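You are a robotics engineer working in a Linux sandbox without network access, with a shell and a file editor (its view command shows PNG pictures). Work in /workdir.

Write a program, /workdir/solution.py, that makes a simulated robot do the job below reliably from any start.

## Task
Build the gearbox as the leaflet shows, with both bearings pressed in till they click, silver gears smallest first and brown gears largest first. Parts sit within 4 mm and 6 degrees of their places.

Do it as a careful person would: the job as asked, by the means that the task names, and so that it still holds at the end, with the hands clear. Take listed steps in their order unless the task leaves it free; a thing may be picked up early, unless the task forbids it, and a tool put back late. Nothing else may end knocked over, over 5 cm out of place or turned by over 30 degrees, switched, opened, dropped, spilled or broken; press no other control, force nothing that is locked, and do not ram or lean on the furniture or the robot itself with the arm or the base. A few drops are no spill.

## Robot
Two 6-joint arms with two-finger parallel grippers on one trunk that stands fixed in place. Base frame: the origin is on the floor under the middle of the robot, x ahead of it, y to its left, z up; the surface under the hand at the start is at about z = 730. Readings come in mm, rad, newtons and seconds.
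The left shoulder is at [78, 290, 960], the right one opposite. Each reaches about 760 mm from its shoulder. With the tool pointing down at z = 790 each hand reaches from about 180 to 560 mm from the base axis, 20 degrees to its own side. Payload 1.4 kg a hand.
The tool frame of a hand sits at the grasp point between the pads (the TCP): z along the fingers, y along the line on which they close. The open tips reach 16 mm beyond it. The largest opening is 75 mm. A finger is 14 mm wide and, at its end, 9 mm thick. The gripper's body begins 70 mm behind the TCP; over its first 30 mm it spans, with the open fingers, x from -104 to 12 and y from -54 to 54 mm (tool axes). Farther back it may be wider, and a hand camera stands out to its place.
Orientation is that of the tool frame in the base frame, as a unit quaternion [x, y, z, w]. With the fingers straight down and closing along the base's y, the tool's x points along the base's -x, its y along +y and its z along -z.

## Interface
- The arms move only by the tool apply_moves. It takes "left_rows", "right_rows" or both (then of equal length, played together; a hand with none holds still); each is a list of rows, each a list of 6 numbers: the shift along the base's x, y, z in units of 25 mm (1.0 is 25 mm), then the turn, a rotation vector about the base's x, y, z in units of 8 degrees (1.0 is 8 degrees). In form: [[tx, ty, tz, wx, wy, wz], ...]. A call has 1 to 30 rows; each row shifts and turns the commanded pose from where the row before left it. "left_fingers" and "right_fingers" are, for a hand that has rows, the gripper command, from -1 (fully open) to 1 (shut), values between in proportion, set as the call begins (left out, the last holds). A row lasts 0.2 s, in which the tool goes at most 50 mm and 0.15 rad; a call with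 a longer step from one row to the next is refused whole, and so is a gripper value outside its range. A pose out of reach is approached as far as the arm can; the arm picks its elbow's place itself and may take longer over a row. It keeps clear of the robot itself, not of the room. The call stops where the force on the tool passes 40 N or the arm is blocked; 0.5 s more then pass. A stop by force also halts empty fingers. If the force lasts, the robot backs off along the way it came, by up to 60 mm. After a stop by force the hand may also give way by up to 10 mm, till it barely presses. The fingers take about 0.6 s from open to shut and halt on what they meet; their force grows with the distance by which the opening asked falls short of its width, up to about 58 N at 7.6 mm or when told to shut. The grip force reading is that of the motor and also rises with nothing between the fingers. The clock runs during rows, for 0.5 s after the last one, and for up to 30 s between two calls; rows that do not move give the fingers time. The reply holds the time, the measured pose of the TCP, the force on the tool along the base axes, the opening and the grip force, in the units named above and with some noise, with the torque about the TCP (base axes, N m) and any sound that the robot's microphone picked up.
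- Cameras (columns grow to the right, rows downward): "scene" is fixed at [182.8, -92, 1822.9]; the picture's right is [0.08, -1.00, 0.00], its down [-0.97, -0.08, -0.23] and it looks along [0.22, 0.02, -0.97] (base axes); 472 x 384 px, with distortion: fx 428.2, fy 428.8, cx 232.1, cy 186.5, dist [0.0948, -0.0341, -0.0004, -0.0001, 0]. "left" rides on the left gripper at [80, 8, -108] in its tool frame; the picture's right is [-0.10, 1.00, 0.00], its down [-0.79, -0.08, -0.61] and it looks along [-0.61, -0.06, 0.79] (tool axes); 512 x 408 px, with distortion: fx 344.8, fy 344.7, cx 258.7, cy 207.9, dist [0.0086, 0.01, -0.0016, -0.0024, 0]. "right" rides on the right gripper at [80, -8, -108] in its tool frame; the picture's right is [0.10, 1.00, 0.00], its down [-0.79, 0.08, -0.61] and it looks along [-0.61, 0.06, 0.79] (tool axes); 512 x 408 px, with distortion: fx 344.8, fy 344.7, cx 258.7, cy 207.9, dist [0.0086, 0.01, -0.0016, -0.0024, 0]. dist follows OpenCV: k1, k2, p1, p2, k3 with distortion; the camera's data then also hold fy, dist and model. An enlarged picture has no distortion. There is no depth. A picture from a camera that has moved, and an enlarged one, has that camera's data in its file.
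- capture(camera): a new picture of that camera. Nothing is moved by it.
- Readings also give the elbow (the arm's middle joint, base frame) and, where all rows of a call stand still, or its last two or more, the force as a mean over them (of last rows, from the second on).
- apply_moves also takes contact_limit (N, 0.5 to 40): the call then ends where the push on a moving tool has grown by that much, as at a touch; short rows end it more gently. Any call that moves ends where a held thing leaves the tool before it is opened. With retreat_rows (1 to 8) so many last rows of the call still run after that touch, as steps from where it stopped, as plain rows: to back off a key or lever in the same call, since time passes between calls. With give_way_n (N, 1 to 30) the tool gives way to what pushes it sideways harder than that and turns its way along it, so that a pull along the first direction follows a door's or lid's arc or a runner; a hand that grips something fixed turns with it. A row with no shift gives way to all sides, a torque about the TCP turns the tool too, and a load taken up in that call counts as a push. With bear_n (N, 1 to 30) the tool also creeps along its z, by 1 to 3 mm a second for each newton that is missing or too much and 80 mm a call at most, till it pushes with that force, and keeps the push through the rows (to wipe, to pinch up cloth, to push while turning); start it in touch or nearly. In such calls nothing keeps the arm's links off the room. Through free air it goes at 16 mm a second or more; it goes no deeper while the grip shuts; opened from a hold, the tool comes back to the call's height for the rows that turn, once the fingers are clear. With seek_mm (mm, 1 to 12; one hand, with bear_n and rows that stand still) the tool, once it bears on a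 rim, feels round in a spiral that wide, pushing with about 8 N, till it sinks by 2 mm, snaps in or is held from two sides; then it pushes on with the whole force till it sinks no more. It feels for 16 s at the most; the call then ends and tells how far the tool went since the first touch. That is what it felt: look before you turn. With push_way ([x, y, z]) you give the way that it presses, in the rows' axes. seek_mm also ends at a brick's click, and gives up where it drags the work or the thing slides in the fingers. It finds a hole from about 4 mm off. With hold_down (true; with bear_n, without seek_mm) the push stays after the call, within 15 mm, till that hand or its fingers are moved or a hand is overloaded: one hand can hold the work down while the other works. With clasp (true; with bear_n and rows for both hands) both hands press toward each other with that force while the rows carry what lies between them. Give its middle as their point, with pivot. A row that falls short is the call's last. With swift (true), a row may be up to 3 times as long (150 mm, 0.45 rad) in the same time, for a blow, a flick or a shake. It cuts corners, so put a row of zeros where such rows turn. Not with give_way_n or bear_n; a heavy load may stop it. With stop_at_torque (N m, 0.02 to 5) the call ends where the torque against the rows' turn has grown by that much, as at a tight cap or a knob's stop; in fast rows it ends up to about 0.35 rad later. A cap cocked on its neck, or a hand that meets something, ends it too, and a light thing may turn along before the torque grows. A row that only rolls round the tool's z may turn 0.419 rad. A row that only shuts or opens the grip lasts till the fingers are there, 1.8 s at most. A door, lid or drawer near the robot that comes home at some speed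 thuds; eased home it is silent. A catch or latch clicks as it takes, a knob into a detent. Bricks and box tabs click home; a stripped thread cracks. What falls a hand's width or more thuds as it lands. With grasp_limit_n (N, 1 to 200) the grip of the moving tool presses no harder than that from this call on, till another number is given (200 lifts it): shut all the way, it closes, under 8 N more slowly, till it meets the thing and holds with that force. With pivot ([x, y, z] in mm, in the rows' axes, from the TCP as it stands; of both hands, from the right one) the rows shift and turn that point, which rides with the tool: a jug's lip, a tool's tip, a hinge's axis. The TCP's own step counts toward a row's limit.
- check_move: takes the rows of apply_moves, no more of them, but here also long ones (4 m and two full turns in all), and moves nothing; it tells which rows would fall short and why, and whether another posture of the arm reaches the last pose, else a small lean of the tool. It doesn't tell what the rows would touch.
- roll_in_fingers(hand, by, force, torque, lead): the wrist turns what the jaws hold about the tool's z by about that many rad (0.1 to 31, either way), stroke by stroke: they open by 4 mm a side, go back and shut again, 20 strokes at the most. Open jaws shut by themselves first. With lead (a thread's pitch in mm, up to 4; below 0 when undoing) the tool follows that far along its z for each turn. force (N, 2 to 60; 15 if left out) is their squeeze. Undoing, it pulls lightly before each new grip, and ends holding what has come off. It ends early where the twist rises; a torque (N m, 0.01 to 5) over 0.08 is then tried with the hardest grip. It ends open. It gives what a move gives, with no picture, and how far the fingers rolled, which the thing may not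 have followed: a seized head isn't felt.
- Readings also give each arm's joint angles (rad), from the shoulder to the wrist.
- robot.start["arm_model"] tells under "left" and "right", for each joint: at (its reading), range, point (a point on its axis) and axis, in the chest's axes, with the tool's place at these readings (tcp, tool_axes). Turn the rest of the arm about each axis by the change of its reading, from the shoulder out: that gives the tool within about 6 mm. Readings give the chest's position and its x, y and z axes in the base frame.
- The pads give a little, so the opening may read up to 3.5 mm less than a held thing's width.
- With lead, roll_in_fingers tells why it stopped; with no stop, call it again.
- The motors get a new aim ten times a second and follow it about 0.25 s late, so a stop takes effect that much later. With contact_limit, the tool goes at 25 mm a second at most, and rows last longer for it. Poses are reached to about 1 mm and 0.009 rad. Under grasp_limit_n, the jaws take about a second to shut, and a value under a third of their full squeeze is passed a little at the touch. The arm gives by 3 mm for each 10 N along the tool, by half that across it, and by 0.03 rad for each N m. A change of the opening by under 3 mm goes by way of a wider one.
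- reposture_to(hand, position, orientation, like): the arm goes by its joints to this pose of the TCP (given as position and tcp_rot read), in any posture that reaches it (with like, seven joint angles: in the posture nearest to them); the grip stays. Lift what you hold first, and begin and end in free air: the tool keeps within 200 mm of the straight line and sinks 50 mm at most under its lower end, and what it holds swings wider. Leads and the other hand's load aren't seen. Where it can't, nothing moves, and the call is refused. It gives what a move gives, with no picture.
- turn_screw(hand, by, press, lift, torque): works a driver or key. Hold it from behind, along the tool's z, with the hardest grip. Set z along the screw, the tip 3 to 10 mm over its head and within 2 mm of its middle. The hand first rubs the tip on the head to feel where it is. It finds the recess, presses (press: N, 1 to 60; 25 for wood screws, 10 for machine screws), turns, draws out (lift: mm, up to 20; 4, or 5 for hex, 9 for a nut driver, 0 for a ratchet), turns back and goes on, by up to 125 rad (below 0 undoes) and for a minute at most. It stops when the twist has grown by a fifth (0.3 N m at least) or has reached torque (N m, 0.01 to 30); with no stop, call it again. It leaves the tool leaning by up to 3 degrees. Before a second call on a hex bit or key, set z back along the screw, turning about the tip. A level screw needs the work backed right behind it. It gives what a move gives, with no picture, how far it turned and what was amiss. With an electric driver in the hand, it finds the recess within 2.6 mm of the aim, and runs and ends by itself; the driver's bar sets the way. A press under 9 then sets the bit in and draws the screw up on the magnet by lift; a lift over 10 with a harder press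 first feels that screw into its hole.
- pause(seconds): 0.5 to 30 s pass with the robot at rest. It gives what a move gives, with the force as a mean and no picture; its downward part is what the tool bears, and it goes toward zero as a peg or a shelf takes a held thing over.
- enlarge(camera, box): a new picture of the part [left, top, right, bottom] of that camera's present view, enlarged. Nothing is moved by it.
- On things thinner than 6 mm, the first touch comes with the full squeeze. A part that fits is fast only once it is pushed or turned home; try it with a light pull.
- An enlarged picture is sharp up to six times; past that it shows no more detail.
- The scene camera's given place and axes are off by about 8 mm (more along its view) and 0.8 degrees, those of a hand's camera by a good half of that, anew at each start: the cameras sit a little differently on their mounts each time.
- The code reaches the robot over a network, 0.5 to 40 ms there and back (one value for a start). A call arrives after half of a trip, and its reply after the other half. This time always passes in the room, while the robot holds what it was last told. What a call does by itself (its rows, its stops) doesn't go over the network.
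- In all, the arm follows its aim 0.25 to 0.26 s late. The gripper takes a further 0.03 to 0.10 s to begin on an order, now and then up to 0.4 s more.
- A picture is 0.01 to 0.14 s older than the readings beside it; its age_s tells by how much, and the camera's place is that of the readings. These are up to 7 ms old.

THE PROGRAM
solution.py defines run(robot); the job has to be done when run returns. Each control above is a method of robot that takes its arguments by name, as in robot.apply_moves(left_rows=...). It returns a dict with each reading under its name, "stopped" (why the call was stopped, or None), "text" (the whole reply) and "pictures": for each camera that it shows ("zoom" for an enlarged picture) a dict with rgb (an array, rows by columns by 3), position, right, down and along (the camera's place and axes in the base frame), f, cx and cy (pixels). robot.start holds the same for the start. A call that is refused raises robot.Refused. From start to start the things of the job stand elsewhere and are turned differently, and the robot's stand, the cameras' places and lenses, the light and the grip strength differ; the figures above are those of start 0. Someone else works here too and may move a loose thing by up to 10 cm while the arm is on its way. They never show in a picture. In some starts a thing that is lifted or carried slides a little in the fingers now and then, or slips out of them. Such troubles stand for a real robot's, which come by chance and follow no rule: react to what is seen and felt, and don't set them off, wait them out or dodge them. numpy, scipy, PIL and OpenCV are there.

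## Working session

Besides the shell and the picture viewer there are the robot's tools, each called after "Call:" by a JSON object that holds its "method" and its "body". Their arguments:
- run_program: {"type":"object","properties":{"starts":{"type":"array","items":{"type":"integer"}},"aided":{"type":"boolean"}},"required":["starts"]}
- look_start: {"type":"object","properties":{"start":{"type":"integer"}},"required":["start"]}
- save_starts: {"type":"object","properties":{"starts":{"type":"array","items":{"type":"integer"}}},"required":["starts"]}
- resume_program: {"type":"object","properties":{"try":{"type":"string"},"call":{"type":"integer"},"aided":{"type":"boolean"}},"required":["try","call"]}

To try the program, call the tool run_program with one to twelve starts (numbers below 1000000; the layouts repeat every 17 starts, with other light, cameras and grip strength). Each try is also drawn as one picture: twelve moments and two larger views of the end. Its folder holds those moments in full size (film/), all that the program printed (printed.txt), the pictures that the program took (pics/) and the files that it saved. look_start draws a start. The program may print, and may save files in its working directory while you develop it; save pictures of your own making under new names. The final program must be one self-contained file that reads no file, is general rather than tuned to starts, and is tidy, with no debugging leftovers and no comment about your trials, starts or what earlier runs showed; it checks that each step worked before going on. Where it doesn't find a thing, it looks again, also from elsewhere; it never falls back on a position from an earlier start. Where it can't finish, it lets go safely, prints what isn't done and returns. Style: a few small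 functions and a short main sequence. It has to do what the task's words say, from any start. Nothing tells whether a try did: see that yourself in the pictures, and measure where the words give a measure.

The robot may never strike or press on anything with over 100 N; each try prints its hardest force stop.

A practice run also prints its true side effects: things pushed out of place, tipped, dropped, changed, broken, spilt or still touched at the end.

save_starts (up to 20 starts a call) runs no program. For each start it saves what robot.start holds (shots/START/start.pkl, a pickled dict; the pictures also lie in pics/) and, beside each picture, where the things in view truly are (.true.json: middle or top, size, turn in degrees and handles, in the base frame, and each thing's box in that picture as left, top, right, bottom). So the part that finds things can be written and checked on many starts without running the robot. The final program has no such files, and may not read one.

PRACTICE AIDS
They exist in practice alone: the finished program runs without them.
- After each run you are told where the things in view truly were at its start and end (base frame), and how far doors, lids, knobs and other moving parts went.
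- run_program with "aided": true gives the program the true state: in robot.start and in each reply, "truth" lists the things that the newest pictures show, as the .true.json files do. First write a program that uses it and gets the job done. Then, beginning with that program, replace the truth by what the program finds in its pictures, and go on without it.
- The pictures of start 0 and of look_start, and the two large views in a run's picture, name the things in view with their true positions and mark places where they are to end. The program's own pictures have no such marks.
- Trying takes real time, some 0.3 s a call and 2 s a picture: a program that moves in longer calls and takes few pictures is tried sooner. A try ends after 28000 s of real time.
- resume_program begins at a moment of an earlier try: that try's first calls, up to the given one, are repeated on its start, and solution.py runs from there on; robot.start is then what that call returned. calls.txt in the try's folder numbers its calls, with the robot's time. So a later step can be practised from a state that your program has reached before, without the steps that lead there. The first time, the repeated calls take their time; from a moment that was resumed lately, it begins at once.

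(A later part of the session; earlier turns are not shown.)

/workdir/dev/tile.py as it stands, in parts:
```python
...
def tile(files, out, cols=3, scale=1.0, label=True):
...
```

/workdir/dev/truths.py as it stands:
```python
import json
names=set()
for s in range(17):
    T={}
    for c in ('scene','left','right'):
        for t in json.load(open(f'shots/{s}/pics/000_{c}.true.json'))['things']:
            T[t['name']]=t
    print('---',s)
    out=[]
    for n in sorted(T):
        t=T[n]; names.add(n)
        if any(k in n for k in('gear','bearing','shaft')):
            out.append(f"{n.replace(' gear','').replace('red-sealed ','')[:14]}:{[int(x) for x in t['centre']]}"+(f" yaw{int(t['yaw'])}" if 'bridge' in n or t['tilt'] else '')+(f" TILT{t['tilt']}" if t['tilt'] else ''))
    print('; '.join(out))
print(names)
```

View /workdir/dev/t.png

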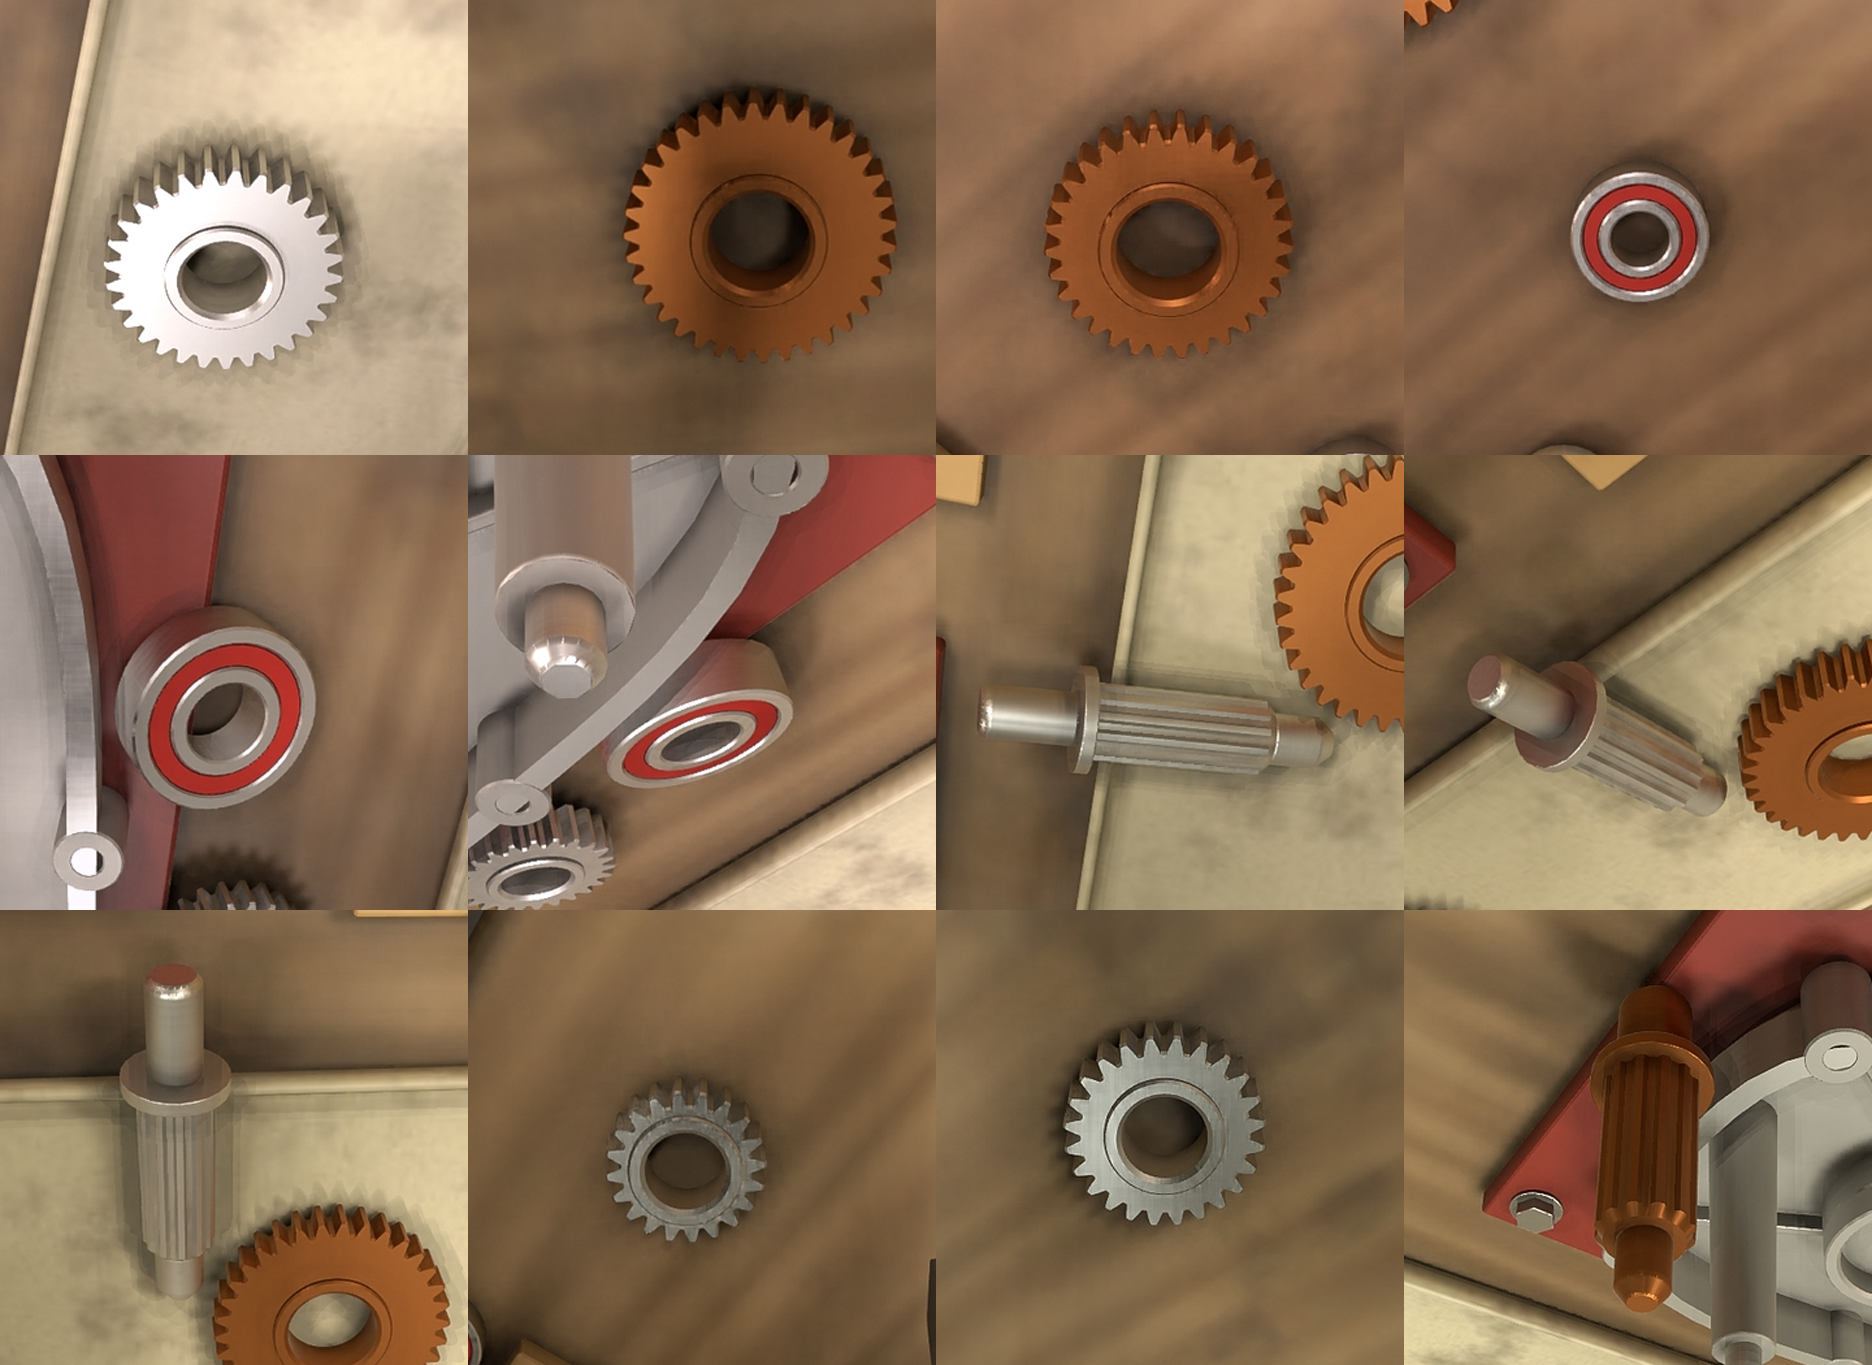

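```bash
cd /workdir; ls; ls dev runs; cat dev/base.py; cat dev/geo.py; cat dev/kin.py
```

```text
dev
pics
runs
shots
solution.py
start0
dev:
K.pkl
P.pkl
P2.pkl
V.pkl
__pycache__
ba.py
base.py
edge.py
geo.py
hmodel.py
hmodel2.py
kin.py
m0.png
m1.png
m2.png
mont.py
t.png
t1.py
t2.png
t2.py
t3.py
t4.py
t5.py
t6.py
t7.py
t8.py
tile.py
truths.py

runs:
002_start1
003_start0
004_start0
004_start14
004_start4
004_start5
005_start0
006_start0
007_start0
007_start1
007_start12
008_start5
008_start6
009_start6
010_start6
011_start11
011_start6
import numpy as np, pickle, time, os
from scipy.spatial.transform import Rotation as Rot
np.set_printoptions(precision=2,suppress=True,linewidth=200)
LOG=[]
def down(yaw,pitch=0,roll=0):
    return Rot.from_euler('z',yaw,degrees=True)*Rot.from_euler('y',-pitch,degrees=True)*Rot.from_euler('x',roll,degrees=True)*Rot.from_quat([0,1,0,0])
class A:
    def __init__(s,robot):
        s.robot=robot; s.r=robot.start
    def pose(s,h): return np.array(s.r[h+'_position']),Rot.from_quat(s.r[h+'_tcp_rot'])
    def step(s,h,d,w=(0,0,0),speed=30,still=0,n=None,**kw):
        d=np.array(d,float); w=np.array(w,float)
        n=n or int(max(1,np.ceil(np.linalg.norm(d)/speed),np.ceil(np.linalg.norm(w)/0.12)))
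        rows=[list(np.r_[d/25/n,np.degrees(w)/8/n])]*n+[[0]*6]*still
        s.r=s.robot.apply_moves(**{h+'_rows':rows},**kw)
    def go(s,h,p,R,it=1,**kw):
        for i in range(it):
            q,Q=s.pose(h)
            s.step(h,p-q,(R*Q.inv()).as_rotvec(),**kw)
    def shot(s,h,tag,boxes=()):
        c=s.robot.capture(camera=h)
        z=[s.robot.enlarge(camera=h,box=b)['pictures']['zoom'] for b in boxes]
        LOG.append(dict(h=h,tag=tag,r={k:v for k,v in s.r.items() if k not in('pictures',)},pic=c['pictures'][h],zooms=z,truth=c.get('truth')))
import numpy as np, cv2, json, pickle
from scipy.spatial.transform import Rotation as Rot
np.set_printoptions(precision=2,suppress=True,linewidth=200)
def loadpic(f):
    p=json.load(open(f[:-4]+'.json')); p={k:(np.array(v) if isinstance(v,list) else v) for k,v in p.items()}
    p['rgb']=cv2.imread(f)[:,:,::-1].copy(); return p
def camT(p):
    T=np.eye(4); T[:3,:3]=Rot.from_matrix(np.c_[p['right'],p['down'],p['along']]).as_matrix(); T[:3,3]=p['position']; return T
def se3(v):
    T=np.eye(4); T[:3,:3]=Rot.from_rotvec(v[3:6]).as_matrix(); T[:3,3]=v[:3]; return T
def vec(T): return np.r_[T[:3,3],Rot.from_matrix(T[:3,:3]).as_rotvec()]
def tf(T,X): return X@T[:3,:3].T+T[:3,3]
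inv=np.linalg.inv
def prj(p,Xc): return Xc[...,:2]/Xc[...,2:]*p['f']+[p['cx'],p['cy']]
def unproj(p,uv,z,T=None):
    T=camT(p) if T is None else T
    d=np.r_[(np.array(uv)-[p['cx'],p['cy']])/p['f'],1]@T[:3,:3].T
    return T[:3,3]+d*(z-T[2,3])/d[2]
def toolT(r,h):
    T=np.eye(4); T[:3,:3]=Rot.from_quat(r[h+'_tcp_rot']).as_matrix(); T[:3,3]=r[h+'_position']; return T
from geo import *
def ik(T,side):
    R,p=T[:3,:3],T[:3,3]; C=p-166.7*R[:,2]-44*R[:,0]-[60,side*300,960]
    az=np.arctan2(C[1],C[0]); f=np.array([np.cos(az),np.sin(az),0]); l=np.array([-np.sin(az),np.cos(az),0])
    z=R[:,2]; b=np.arcsin(z@l); a=np.arctan2(z@f,-z[2]); link=np.sin(a)*f+[0,0,-np.cos(a)]
    W=C-73.7*link; r,h=W@f-20,W[2]; d=np.hypot(r,h)
    c=(d*d-264**2-252.2**2)/(2*264*252.2); e=np.arccos(np.clip(c,-1,1))
    q2=np.arctan2(r,h)-np.arctan2(252.2*np.sin(e),264+252.2*np.cos(e)); q4=e+0.2402
    x0=np.cross(l,link)
    q7=np.arctan2(np.cross(x0,R[:,0])@z,x0@R[:,0])
    return np.array([az,q2,q4,np.pi-a-q2-q4,b,q7]),d
if __name__=='__main__':
    K=pickle.load(open('K.pkl','rb')); np.set_printoptions(precision=3)
    for k in K[:32:5]:
        print(k['h'],ik(toolT(k['r'],k['h']),1 if k['h']=='left' else -1)[0],np.array(k['q'])[[0,1,3,4,5,6]])
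```

```bash
cd /workdir; cat dev/edge.py; cat dev/hmodel2.py; cat dev/ba.py; cat dev/tile.py; cat solution.py
```

```text
from geo import *
def grads(rgb,sigma=1.0):
    im=np.sqrt(rgb.astype(np.float32)/255+0.02)
    im=cv2.GaussianBlur(im,(0,0),sigma)
    return cv2.Sobel(im,-1,1,0,scale=1/8),cv2.Sobel(im,-1,0,1,scale=1/8)
def field(g,eps=0.006):
    gx,gy=g
    a=(gx*gx-gy*gy).mean(2); b=(2*gx*gy).mean(2); m=(gx*gx+gy*gy).mean(2)+eps**2
    return np.dstack([a/m,b/m])
def samp(im,uv):
    sh=uv.shape[:-1]; m=uv.reshape(sh[0],-1,2).astype(np.float32)
    return cv2.remap(im,m,None,cv2.INTER_LINEAR,borderMode=cv2.BORDER_CONSTANT).reshape(*sh,-1)
def circ(c,r,n=None,step=2.5):
    n=n or max(10,int(2*np.pi*r/step)); a=np.arange(n)*2*np.pi/n
    return np.c_[c[0]+r*np.cos(a),c[1]+r*np.sin(a),np.full(n,c[2]),-np.sin(a),np.cos(a),0*a]
def line(a,b,n):
    a=np.array(a,float); b=np.array(b,float); t=(np.arange(n)+.5)/n
    return np.c_[a+t[:,None]*(b-a),np.tile((b-a)/np.linalg.norm(b-a),(n,1))]
def proj_edges(p,T,E):
    X=tf(T,E[:,:3]); uv=prj(p,X); t=prj(p,X+0.1*E[:,3:6]@T[:3,:3].T)-uv
    t/=np.linalg.norm(t,axis=1,keepdims=True)+1e-9
    return X,uv,np.c_[-t[:,1],t[:,0]]
def find_edges(g,uv,n,rng,soft=None):
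    s=np.arange(-rng-1,rng+1.1,0.5 if rng<5 else 1.0); P=uv[:,None]+s[None,:,None]*n[:,None]
    gx,gy=samp(g[0],P),samp(g[1],P)
    gn=gx*n[:,None,:1]+gy*n[:,None,1:]; gt=-gx*n[:,None,1:]+gy*n[:,None,:1]
    m=np.sqrt((gn**2).mean(2)); ok=m>2*np.sqrt((gt**2).mean(2))
    pk=(m[:,1:-1]>m[:,:-2])&(m[:,1:-1]>=m[:,2:])&ok[:,1:-1]
    q=m[:,1:-1]; st=q/(q+0.01)*pk*np.exp(-0.5*(s[1:-1]/(soft or rng*0.7))**2)
    k=st.argmax(1)+1; i=np.arange(len(uv)); a,b,c=m[i,k-1],m[i,k],m[i,k+1]
    d=s[k]+(s[1]-s[0])*0.5*(a-c)/np.minimum(a-2*b+c,-1e-9)
    w=np.where(st.max(1)>0,b**2/(b**2+0.006**2),0)
    return np.where(w>0,d,0),w
def refine(p,g,T,E,ranges=(6,4,3,2,2)):
    for rg in ranges:
        X,uv,n=proj_edges(p,T,E); d,w=find_edges(g,uv,n,rg)
        c=X.mean(0); z=X[:,2]
        a=p['f']*np.c_[n[:,0]/z,n[:,1]/z,-(n*X[:,:2]).sum(1)/z**2]
        J=np.c_[a,np.cross(X-c,a)]; x=np.zeros(6)
        for _ in range(4):
            W=w/(1+((d-J@x)/(rg*0.3))**2)
            x=np.linalg.solve(J.T@(J*W[:,None])+np.diag([1e-2]*3+[10]*3),J.T@(W*d))
        D=se3(x); D[:3,3]+=c-D[:3,:3]@c; T=D@T
    return T
def score(p,F,T,E):
    X,uv,n=proj_edges(p,T,E); f=samp(F,uv[:,None])[:,0]
    ins=(uv>0).all(1)&(uv<F.shape[1::-1]).all(1)
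    return (f[:,0]*(n[:,0]**2-n[:,1]**2)+f[:,1]*2*n[:,0]*n[:,1])[ins].sum()/max(ins.sum(),1)
def search(p,F,T,E,rots,scales,reach):
    k=0.5; Fs=cv2.GaussianBlur(cv2.resize(F,None,fx=k,fy=k,interpolation=cv2.INTER_AREA),(0,0),0.8)
    r=int(reach*k); Fp=cv2.copyMakeBorder(Fs,r,r,r,r,cv2.BORDER_CONSTANT); res=[]
    c=tf(T,E[:,:3].mean(0))
    for a in rots:
        for s in scales:
            D=se3(np.r_[c*(s-1),c/np.linalg.norm(c)*np.radians(a)]); T1=D@T
            X,uv,n=proj_edges(p,T1,E); ij=np.round((uv+.5)*k-.5).astype(int)
            ok=(ij>=0).all(1)&(ij<Fs.shape[1::-1]).all(1)
            tm=np.zeros_like(Fs); np.add.at(tm,(ij[ok,1],ij[ok,0]),np.c_[n[:,0]**2-n[:,1]**2,2*n[:,0]*n[:,1]][ok])
            m=cv2.matchTemplate(Fp,tm,cv2.TM_CCORR); _,v,_,l=cv2.minMaxLoc(m)
            c2=np.r_[c[:2]/c[2]+(np.array(l)-r)/k/p['f'],1]
            Rr=Rot.align_vectors([c2],[c])[0].as_rotvec()
            res.append((v/ok.sum(),se3(np.r_[0,0,0,Rr])@T1))
    res.sort(key=lambda t:-t[0]); return res
def draw(p,T,E,s=2,col=(0,255,0),im=None):
    if im is None: im=cv2.resize(p['rgb'][:,:,::-1],None,fx=s,fy=s,interpolation=cv2.INTER_CUBIC)
    for u in (prj(p,tf(T,E[:,:3]))+.5)*s-.5:
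        if np.abs(u).max()<1e4: cv2.circle(im,(int(u[0]*16),int(u[1]*16)),14,col,-1,cv2.LINE_AA,4)
    return im
from edge import *
def rim(w,k,L,e,z):
    t=np.linspace(0,2*np.pi,4000); c,s=np.cos(t),np.sin(t)
    y=L*np.sign(s)*abs(s)**e; x=(w-k*y)*np.sign(c)*abs(c)**e
    d=np.r_[0,np.cumsum(np.hypot(np.diff(x),np.diff(y)))]; u=(np.arange(180)+.5)/180*d[-1]
    f=lambda u:np.c_[np.interp(u,d,x),np.interp(u,d,y),0*u+z]
    D=f(u+.5)-f(u-.5); return np.c_[f(u),D/np.linalg.norm(D,axis=1,keepdims=True)]
R0=rim(56.5,.06,95,.66,0)
OK=np.min([np.hypot(abs(R0[:,0])-x,R0[:,1]-y) for x,y in((56.4,0),(34.6,84),(41.8,-84))],0)>10
def model(P,names=False):
    L=[]
    for sx in (1,-1):
        L+=[('plate',line([sx*P['px'],-112,P['pz']],[sx*P['px'],112,P['pz']],50)),('plate',line([-72,sx*P['py'],P['pz']],[72,sx*P['py'],P['pz']],34))]
        for sy in(1,-1): L.append(('bolt',circ([sx*P['bx'],sy*P['by'],P['bz']],P['br'],16)))
        for x,y in((P['o1x'],0),(P['o2x'],P['o2y']),(P['o3x'],P['o3y'])):
            L+=[('boss',circ([sx*x,y,P['oz']],P['orad'],16)),('bossin',circ([sx*x,y,P['oz']],P['oin'],10))]
    for o in 'oi': L.append(('rim',rim(P[o+'w'],P[o+'k']/100,P[o+'L'],P[o+'e']/100,P['rz'])[OK]))
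    for k in 'sl':
        L+=[('seat',circ([0,P[k+'y'],P[k+'z']],P[k+'r'],40)),('seat2',circ([0,P[k+'y'],P[k+'z']],P[k+'r2'],40)),('hole',circ([0,P[k+'y'],P[k+'hz']],P[k+'hr'],24))]
    for k in ('p1y','p2y'):
        L+=[('post',circ([0,P[k],P['psz']],P['psr'],20)),('tip',circ([0,P[k],P['ptz']],P['ptr'],10))]
    if names: return np.concatenate([[n]*len(e) for n,e in L])
    return np.vstack([e for n,e in L])
from edge import *
def shape_ba(model,P,keys,views,ranges,mask=None,lam=1e-1,vis=None):
    # views: dict(T=cam_from_model, pics=[(p,g,weight)])
    for rg in ranges:
        E=model(P); dE=[]
        for k in keys:
            Q=dict(P); Q[k]+=0.01; dE.append((model(Q)[:,:3]-E[:,:3])/0.01)
        dE=np.stack(dE,-1); K=len(keys); S=np.eye(K)*lam; b=np.zeros(K); st=[]; allr=[]
        for v in views:
            Js=[];Ks=[];ds=[];ws=[]; T=v['T']; c=tf(T,E[:,:3]).mean(0)
            for p,g,sc in v['pics']:
                X,uv,n=proj_edges(p,T,E); d,w=find_edges(g,uv,n,rg*sc); z=X[:,2]
                if mask is not None: w=w*mask
                if vis is not None: w=w*vis(P,T,E)
                a=p['f']*np.c_[n[:,0]/z,n[:,1]/z,-(n*X[:,:2]).sum(1)/z**2]
                w=w/(1+(d/(rg*sc*0.35))**2)
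                Js.append(np.c_[a,np.cross(X-c,a)]); Ks.append(np.einsum('ni,nik->nk',a@T[:3,:3],dE)); ds.append(d); ws.append(w)
            J,Kk,d,w=map(np.concatenate,(Js,Ks,ds,ws)); allr.append(np.sqrt((w*d*d).sum()/w.sum()))
            A=J.T@(J*w[:,None])+np.diag([1e-2]*3+[1]*3); B=J.T@(Kk*w[:,None]); Ai=np.linalg.inv(A); ja=J.T@(w*d)
            S+=Kk.T@(Kk*w[:,None])-B.T@Ai@B; b+=Kk.T@(w*d)-B.T@Ai@ja; st.append((Ai,B,ja,c))
        dp=np.linalg.solve(S,b)
        for k,x in zip(keys,dp): P[k]+=x
        for v,(Ai,B,ja,c) in zip(views,st):
            x=Ai@(ja-B@dp); D=se3(x); D[:3,3]+=c-D[:3,:3]@c; v['T']=D@v['T']
        print(rg,'rms %.3f'%np.mean(allr),'maxstep %.2f'%abs(dp).max())
    return P
import sys, cv2, numpy as np, glob
def tile(files, out, cols=3, scale=1.0, label=True):
    ims=[]
    for f in files:
        im=cv2.imread(f) if isinstance(f,str) else f
        if scale!=1: im=cv2.resize(im,None,fx=scale,fy=scale,interpolation=cv2.INTER_CUBIC if scale>1 else cv2.INTER_AREA)
        if label and isinstance(f,str): cv2.putText(im,f.split('/')[-1][:-4],(3,14),0,0.45,(0,255,255),1)
        ims.append(im)
    H=max(i.shape[0] for i in ims); W=max(i.shape[1] for i in ims)
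    rows=(len(ims)+cols-1)//cols
    o=np.zeros((rows*H,cols*W,3),np.uint8)
    for k,i in enumerate(ims):
        o[k//cols*H:k//cols*H+i.shape[0],k%cols*W:k%cols*W+i.shape[1]]=i
    cv2.imwrite(out,o)
if __name__=='__main__':
    tile(sys.argv[4:],sys.argv[1],int(sys.argv[2]),float(sys.argv[3]))
import sys; sys.path.insert(0,'/workdir/dev')
from base import *
def run(robot):
    a=A(robot)
    blk=[t for t in robot.start['truth'] if t['name']=='shaft block'][0]['centre']
    H=np.array([blk[0],blk[1]-204,760.])
    for h,sg in(('left',-1),('right',1)):
        o='right' if h=='left' else 'left'
        a.go(o,np.array([300,sg*400,980.]),down(sg*20))
        B=np.array([60,-sg*300,0]); d=H-B; az=np.arctan2(d[1],d[0]); f=np.array([np.cos(az),np.sin(az),0]); rH=np.linalg.norm(d[:2])
        for rw,sp in ((380,30),(480,30),(515,30),(528,30),(380,30),(528,10),(380,10),(500,30),(400,30)):
            best=None
            for pitch in np.arange(-35,45,1.):
                R=down(np.degrees(az),pitch); v=R.apply([-0.4,0,0.92]); c=R.apply([80,0,-108])
                cam=H+v*((890+c[2]-H[2])/v[2]); P=cam-c; W=P+R.apply([-44,0,-240.4])-B-20*f-[0,0,960]
                e=abs(np.linalg.norm(W)+20-rw)
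                if best is None or e<best[0]: best=e,P,R
            a.go(h,best[1],best[2],speed=sp)
            for k in range(4):
                z=robot.enlarge(camera=h,box=[0,0,512,408])['pictures']['zoom']
                LOG.append(dict(h=h,tag=(rw,sp,k),r={k:v for k,v in a.r.items() if k!='pictures'},z=z))
                time.sleep((0.5,0.8,1.5,0)[k])
    pickle.dump(dict(log=LOG,start=robot.start,H=H),open('log.pkl','wb'))
```

```bash
cd /workdir; python3 dev/truths.py | head -80; ls runs/008_start5 runs/008_start5/pics | head -40; cat runs/008_start5/calls.txt | head -5; python3 - <<'E'
import pickle
d=pickle.load(open('/workdir/runs/008_start5/log.pkl','rb'))
print(type(d), d.keys() if isinstance(d,dict) else len(d))
L=d['log']
for i,e in enumerate(L): print(i,e.keys() if i<1 or i==6 else '', e.get('h'),e.get('tag'))
E
```

```text
--- 0
brown shaft:[272, 164, 769]; large brown:[554, 60, 740]; large bearing:[538, 134, 740]; large silver:[555, -241, 740]; medium brown:[606, 319, 736]; medium silver:[510, -319, 736]; shaft block:[376, 202, 742]; shaft bridge:[420, -231, 736] yaw-89; silver shaft:[324, 161, 777]; small brown:[338, -251, 736]; small bearing:[633, 134, 734]; small silver:[271, -85, 736]
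--- 1
brown shaft:[298, 59, 777]; large brown:[445, -287, 736]; large bearing:[260, -23, 736]; large silver:[263, -129, 736]; long tray:[560, -120, 735]; medium brown:[568, -116, 740]; medium silver:[402, -403, 736]; shaft block:[375, 103, 742]; shaft bridge:[301, -339, 736] yaw121; small brown:[599, -332, 740]; small bearing:[470, 112, 734]; small silver:[599, -205, 740]
--- 2
brown shaft:[319, 325, 777]; large brown:[500, 86, 740]; large bearing:[411, 141, 741] yaw-100 TILT16; large silver:[227, 121, 736]; long tray:[495, 95, 735]; medium brown:[484, 307, 740]; medium silver:[381, -83, 736]; shaft block:[304, 337, 742]; shaft bridge:[248, -149, 736] yaw-90; silver shaft:[422, 342, 769]; small brown:[574, -20, 736]; small bearing:[489, 427, 734]; small silver:[527, 212, 740]
--- 3
brown shaft:[402, 313, 769]; large brown:[568, 8, 740]; large bearing:[291, 56, 741] yaw-79 TILT17; large silver:[580, -150, 740]; medium brown:[503, 304, 736]; medium silver:[458, -138, 736]; shaft bridge:[316, -253, 736] yaw-128; silver shaft:[300, 343, 769]; small brown:[442, -219, 736]; small bearing:[255, -70, 734]; small silver:[590, 248, 736]
--- 4
brown shaft:[338, 275, 777]; large brown:[495, 90, 740]; large bearing:[503, 365, 736]; large silver:[414, 11, 740] yaw16 TILT13; medium brown:[220, 88, 736]; medium silver:[475, -135, 740]; shaft block:[329, 238, 742]; shaft bridge:[327, -198, 736] yaw-73; silver shaft:[579, 237, 769]; small brown:[490, -46, 740]; small bearing:[440, 254, 744]; small silver:[580, 32, 736]
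--- 5
brown shaft:[311, -167, 777]; large brown:[495, 92, 740]; large bearing:[226, 32, 736]; large silver:[510, -290, 740]; long tray:[498, -71, 735]; medium brown:[465, 172, 740]; medium silver:[301, -304, 736]; shaft bridge:[231, -162, 736] yaw93; silver shaft:[450, 55, 746] yaw74 TILT101; small brown:[487, -47, 740]; small bearing:[225, 203, 734]; small silver:[250, 279, 736]
--- 6
brown shaft:[288, -148, 769]; large brown:[371, -196, 736]; large bearing:[454, 24, 743] yaw70 TILT22; large silver:[548, 68, 740]; long tray:[571, 20, 735]; medium brown:[398, 342, 736]; medium silver:[467, -42, 739] yaw-34 TILT13; shaft block:[375, 203, 742]; shaft bridge:[445, -245, 736] yaw-97; silver shaft:[609, 208, 773]; small brown:[528, -297, 736]; small bearing:[478, 333, 734]; small silver:[573, -141, 740]
--- 7
brown shaft:[615, 242, 769]; large brown:[321, 36, 736]; large bearing:[330, 178, 741] yaw74 TILT14; large silver:[611, 108, 740]; long tray:[606, -108, 735]; medium brown:[490, 273, 736]; medium silver:[374, -203, 736]; shaft block:[425, 153, 742]; shaft bridge:[497, -273, 736] yaw-92; silver shaft:[599, 296, 769]; small brown:[383, -356, 736]; small bearing:[347, -117, 741] yaw-105 TILT33; small silver:[559, 34, 740]
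--- 8
brown shaft:[474, 328, 769]; large brown:[597, -65, 740]; large bearing:[351, -188, 740] yaw45 TILT13; large silver:[461, -186, 740] yaw-59 TILT12; medium brown:[591, -148, 740]; medium silver:[724, -264, 736]; shaft block:[425, 153, 742]; shaft bridge:[401, -289, 736] yaw-12; silver shaft:[461, 260, 769]; small brown:[575, 79, 740]; small bearing:[427, 199, 742]; small silver:[508, 276, 736]
--- 9
brown shaft:[261, 135, 769]; large brown:[600, 73, 740]; large bearing:[456, -4, 742] yaw-115 TILT20; large silver:[404, -186, 740] yaw-54 TILT12; long tray:[571, -38, 735]; medium brown:[560, 161, 740]; medium silver:[540, -367, 736]; shaft block:[375, 153, 742]; shaft bridge:[364, -285, 736] yaw-17; silver shaft:[285, 224, 769]; small brown:[555, 13, 740]; small bearing:[352, 318, 734]; small silver:[456, 287, 736]
--- 10
brown shaft:[441, -100, 746] yaw-134 TILT79; large brown:[525, 26, 740]; large bearing:[277, 120, 744]; large silver:[496, -194, 740]; medium brown:[502, -111, 740]; medium silver:[375, -395, 736]; shaft bridge:[263, -281, 736] yaw-55; silver shaft:[588, -52, 769]; small brown:[416, -41, 740] yaw19 TILT13; small bearing:[601, 202, 734]; small silver:[361, 247, 736]
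--- 11
brown shaft:[397, 229, 742] yaw13 TILT94; large brown:[666, -8, 740]; large bearing:[629, 209, 736]; large silver:[625, 104, 740]; long tray:[645, -105, 735]; medium brown:[490, 278, 736]; medium silver:[446, -264, 736]; shaft block:[444, 103, 742]; shaft bridge:[452, -364, 736] yaw29; silver shaft:[471, 53, 777]; small brown:[757, -365, 736]; small bearing:[548, -31, 742]; small silver:[377, -103, 736]
--- 12
brown shaft:[389, -117, 777]; large brown:[543, -34, 740]; large bearing:[433, 313, 736]; large silver:[324, -149, 736]; medium brown:[555, 221, 740]; medium silver:[632, -290, 736]; shaft block:[375, 203, 742]; shaft bridge:[365, -220, 736] yaw-14; silver shaft:[313, 171, 748] yaw-3 TILT94; small brown:[575, -127, 740]; small bearing:[584, 313, 734]; small silver:[631, -44, 736]
--- 13
brown shaft:[675, 78, 769]; large brown:[596, -10, 740]; large bearing:[350, 209, 744]; large silver:[604, 148, 740]; long tray:[596, -55, 735]; medium brown:[647, 267, 736]; medium silver:[718, -234, 736]; shaft block:[417, 182, 742]; shaft bridge:[389, -289, 736] yaw125; silver shaft:[433, 76, 769]; small brown:[520, -136, 736]; small bearing:[291, 87, 734]; small silver:[315, 0, 736]
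--- 14
brown shaft:[577, -16, 769]; gearbox leafle:[731, 38, 863]; large brown:[499, 132, 740]; large bearing:[442, 307, 736]; large silver:[257, -256, 736]; long tray:[509, -81, 735]; medium brown:[226, 48, 736]; medium silver:[490, -226, 740]; shaft block:[325, 153, 742]; shaft bridge:[285, -189, 736] yaw177; silver shaft:[430, -49, 747] yaw-111 TILT86; small brown:[490, -65, 740]; small bearing:[413, -108, 738] yaw-180 TILT18; small silver:[451, 245, 736]
--- 15
brown shaft:[414, 315, 769]; large brown:[551, 51, 740]; large bearing:[615, 134, 743] yaw-47 TILT22; large silver:[276, -94, 736]; long tray:[552, 6, 735]; medium brown:[534, -108, 740]; medium silver:[331, -247, 736]; shaft block:[375, 203, 742]; shaft bridge:[370, -175, 736] yaw-175; silver shaft:[447, -87, 777]; small brown:[280, 52, 736]; small bearing:[311, 307, 734]; small silver:[563, 252, 740]
--- 16
brown shaft:[229, 81, 769]; large brown:[493, -244, 740]; large bearing:[235, -28, 741] yaw-145 TILT14; large silver:[475, -140, 740]; long tray:[495, -105, 735]; medium brown:[411, 238, 736]; medium silver:[606, -402, 736]; shaft block:[325, 103, 742]; shaft bridge:[238, -276, 736] yaw101; silver shaft:[398, -43, 777]; small brown:[350, -353, 736]; small bearing:[478, -52, 738]; small silver:[289, 252, 736]
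{'small silver gear', 'spring collar', 'medium silver gear', 'gearbox leaflet', 'shaft bridge', 'black spring cap', 'small red-sealed bearing', 'medium brown gear', 'shaft block', 'long gear tray', 'yellow bump stop', 'silver gear shaft', 'cork clutch disc', 'large brown gear', 'large silver gear', 'large red-sealed bearing', 'small brown gear', 'ribbed drain board', 'brown gear shaft', 'red shock spring'}
runs/008_start5:
calls.txt
film
film.png
log.pkl
pics
printed.txt
solution.py

runs/008_start5/pics:
000_left.json
000_left.png
000_right.json
000_right.png
000_scene.json
000_scene.png
002_zoom.json
002_zoom.png
003_zoom.json
003_zoom.png
006_zoom.json
006_zoom.png
007_zoom.json
007_zoom.png
010_zoom.json
010_zoom.png
011_zoom.json
011_zoom.png
013_left.json
013_left.png
014_zoom.json
014_zoom.png
016_left.json
016_left.png
017_zoom.json
017_zoom.png
020_left.json
020_left.png
021_zoom.json
021_zoom.png
1 2.9 s apply_moves
2 3.0 s enlarge
3 3.0 s enlarge
4 6.9 s apply_moves
5 6.9 s enlarge
<class 'dict'> dict_keys(['log', 'start', 'S'])
0 dict_keys(['h', 'tag', 'r', 'pic', 'zooms', 'truth']) left fing
1  left fing
2  left fing
3  left fing
4  left fing
5  left silver gear shaft
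6 dict_keys(['h', 'tag', 'r', 'pic', 'zooms', 'truth', 't']) left silver gear shaft
7  left silver gear shaft
8  left small silver gear
9  left small silver gear
10  left small silver gear
11  right medium silver gear
12  right medium silver gear
13  right medium silver gear
14  right large silver gear
15  right large silver gear
16  right large silver gear
17  right brown gear shaft
18  right brown gear shaft
19  right brown gear shaft
20  left large brown gear
21  left large brown gear
22  left large brown gear
23  left medium brown gear
24  left medium brown gear
25  left medium brown gear
26  right small brown gear
27  right small brown gear
28  right small brown gear
29  right shaft bridge
30  right shaft bridge
31  right shaft bridge
32  left small red-sealed bearing
33  left small red-sealed bearing
34  left small red-sealed bearing
35  left large red-sealed bearing
36  left large red-sealed bearing
37  left large red-sealed bearing
```

View /workdir/start0/pics/000_scene.png

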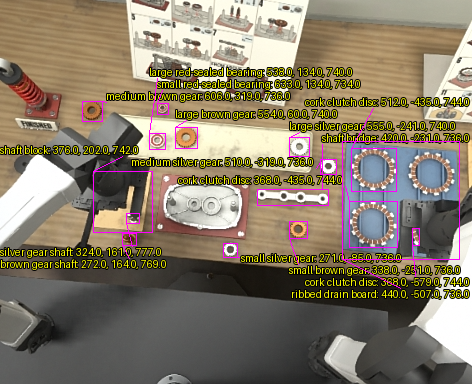

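```bash
cd /workdir; python3 - <<'E'
import pickle,sys,cv2,numpy as np
sys.path.insert(0,'dev')
from tile import tile
d=pickle.load(open('/workdir/runs/008_start5/log.pkl','rb'))
L=d['log']
print(L[6]['t'], len(L[6]['zooms']), L[6]['zooms'][0]['f'])
ims=[L[i]['zooms'][-1]['rgb'][:,:,::-1].copy() for i in (8,11,14,20,23,26,32,35,29,17,18,19)]
tile(ims,'dev/t.png',4,0.8)
E
```

```text
{'name': 'silver gear shaft', 'centre': [450.0, 55.0, 746.0], 'size': [23.0, 23.0, 78.0], 'yaw': 74.0, 'tilt': 101, 'foot_top_z': [723.0, 770.0]} 1 1021.0
```

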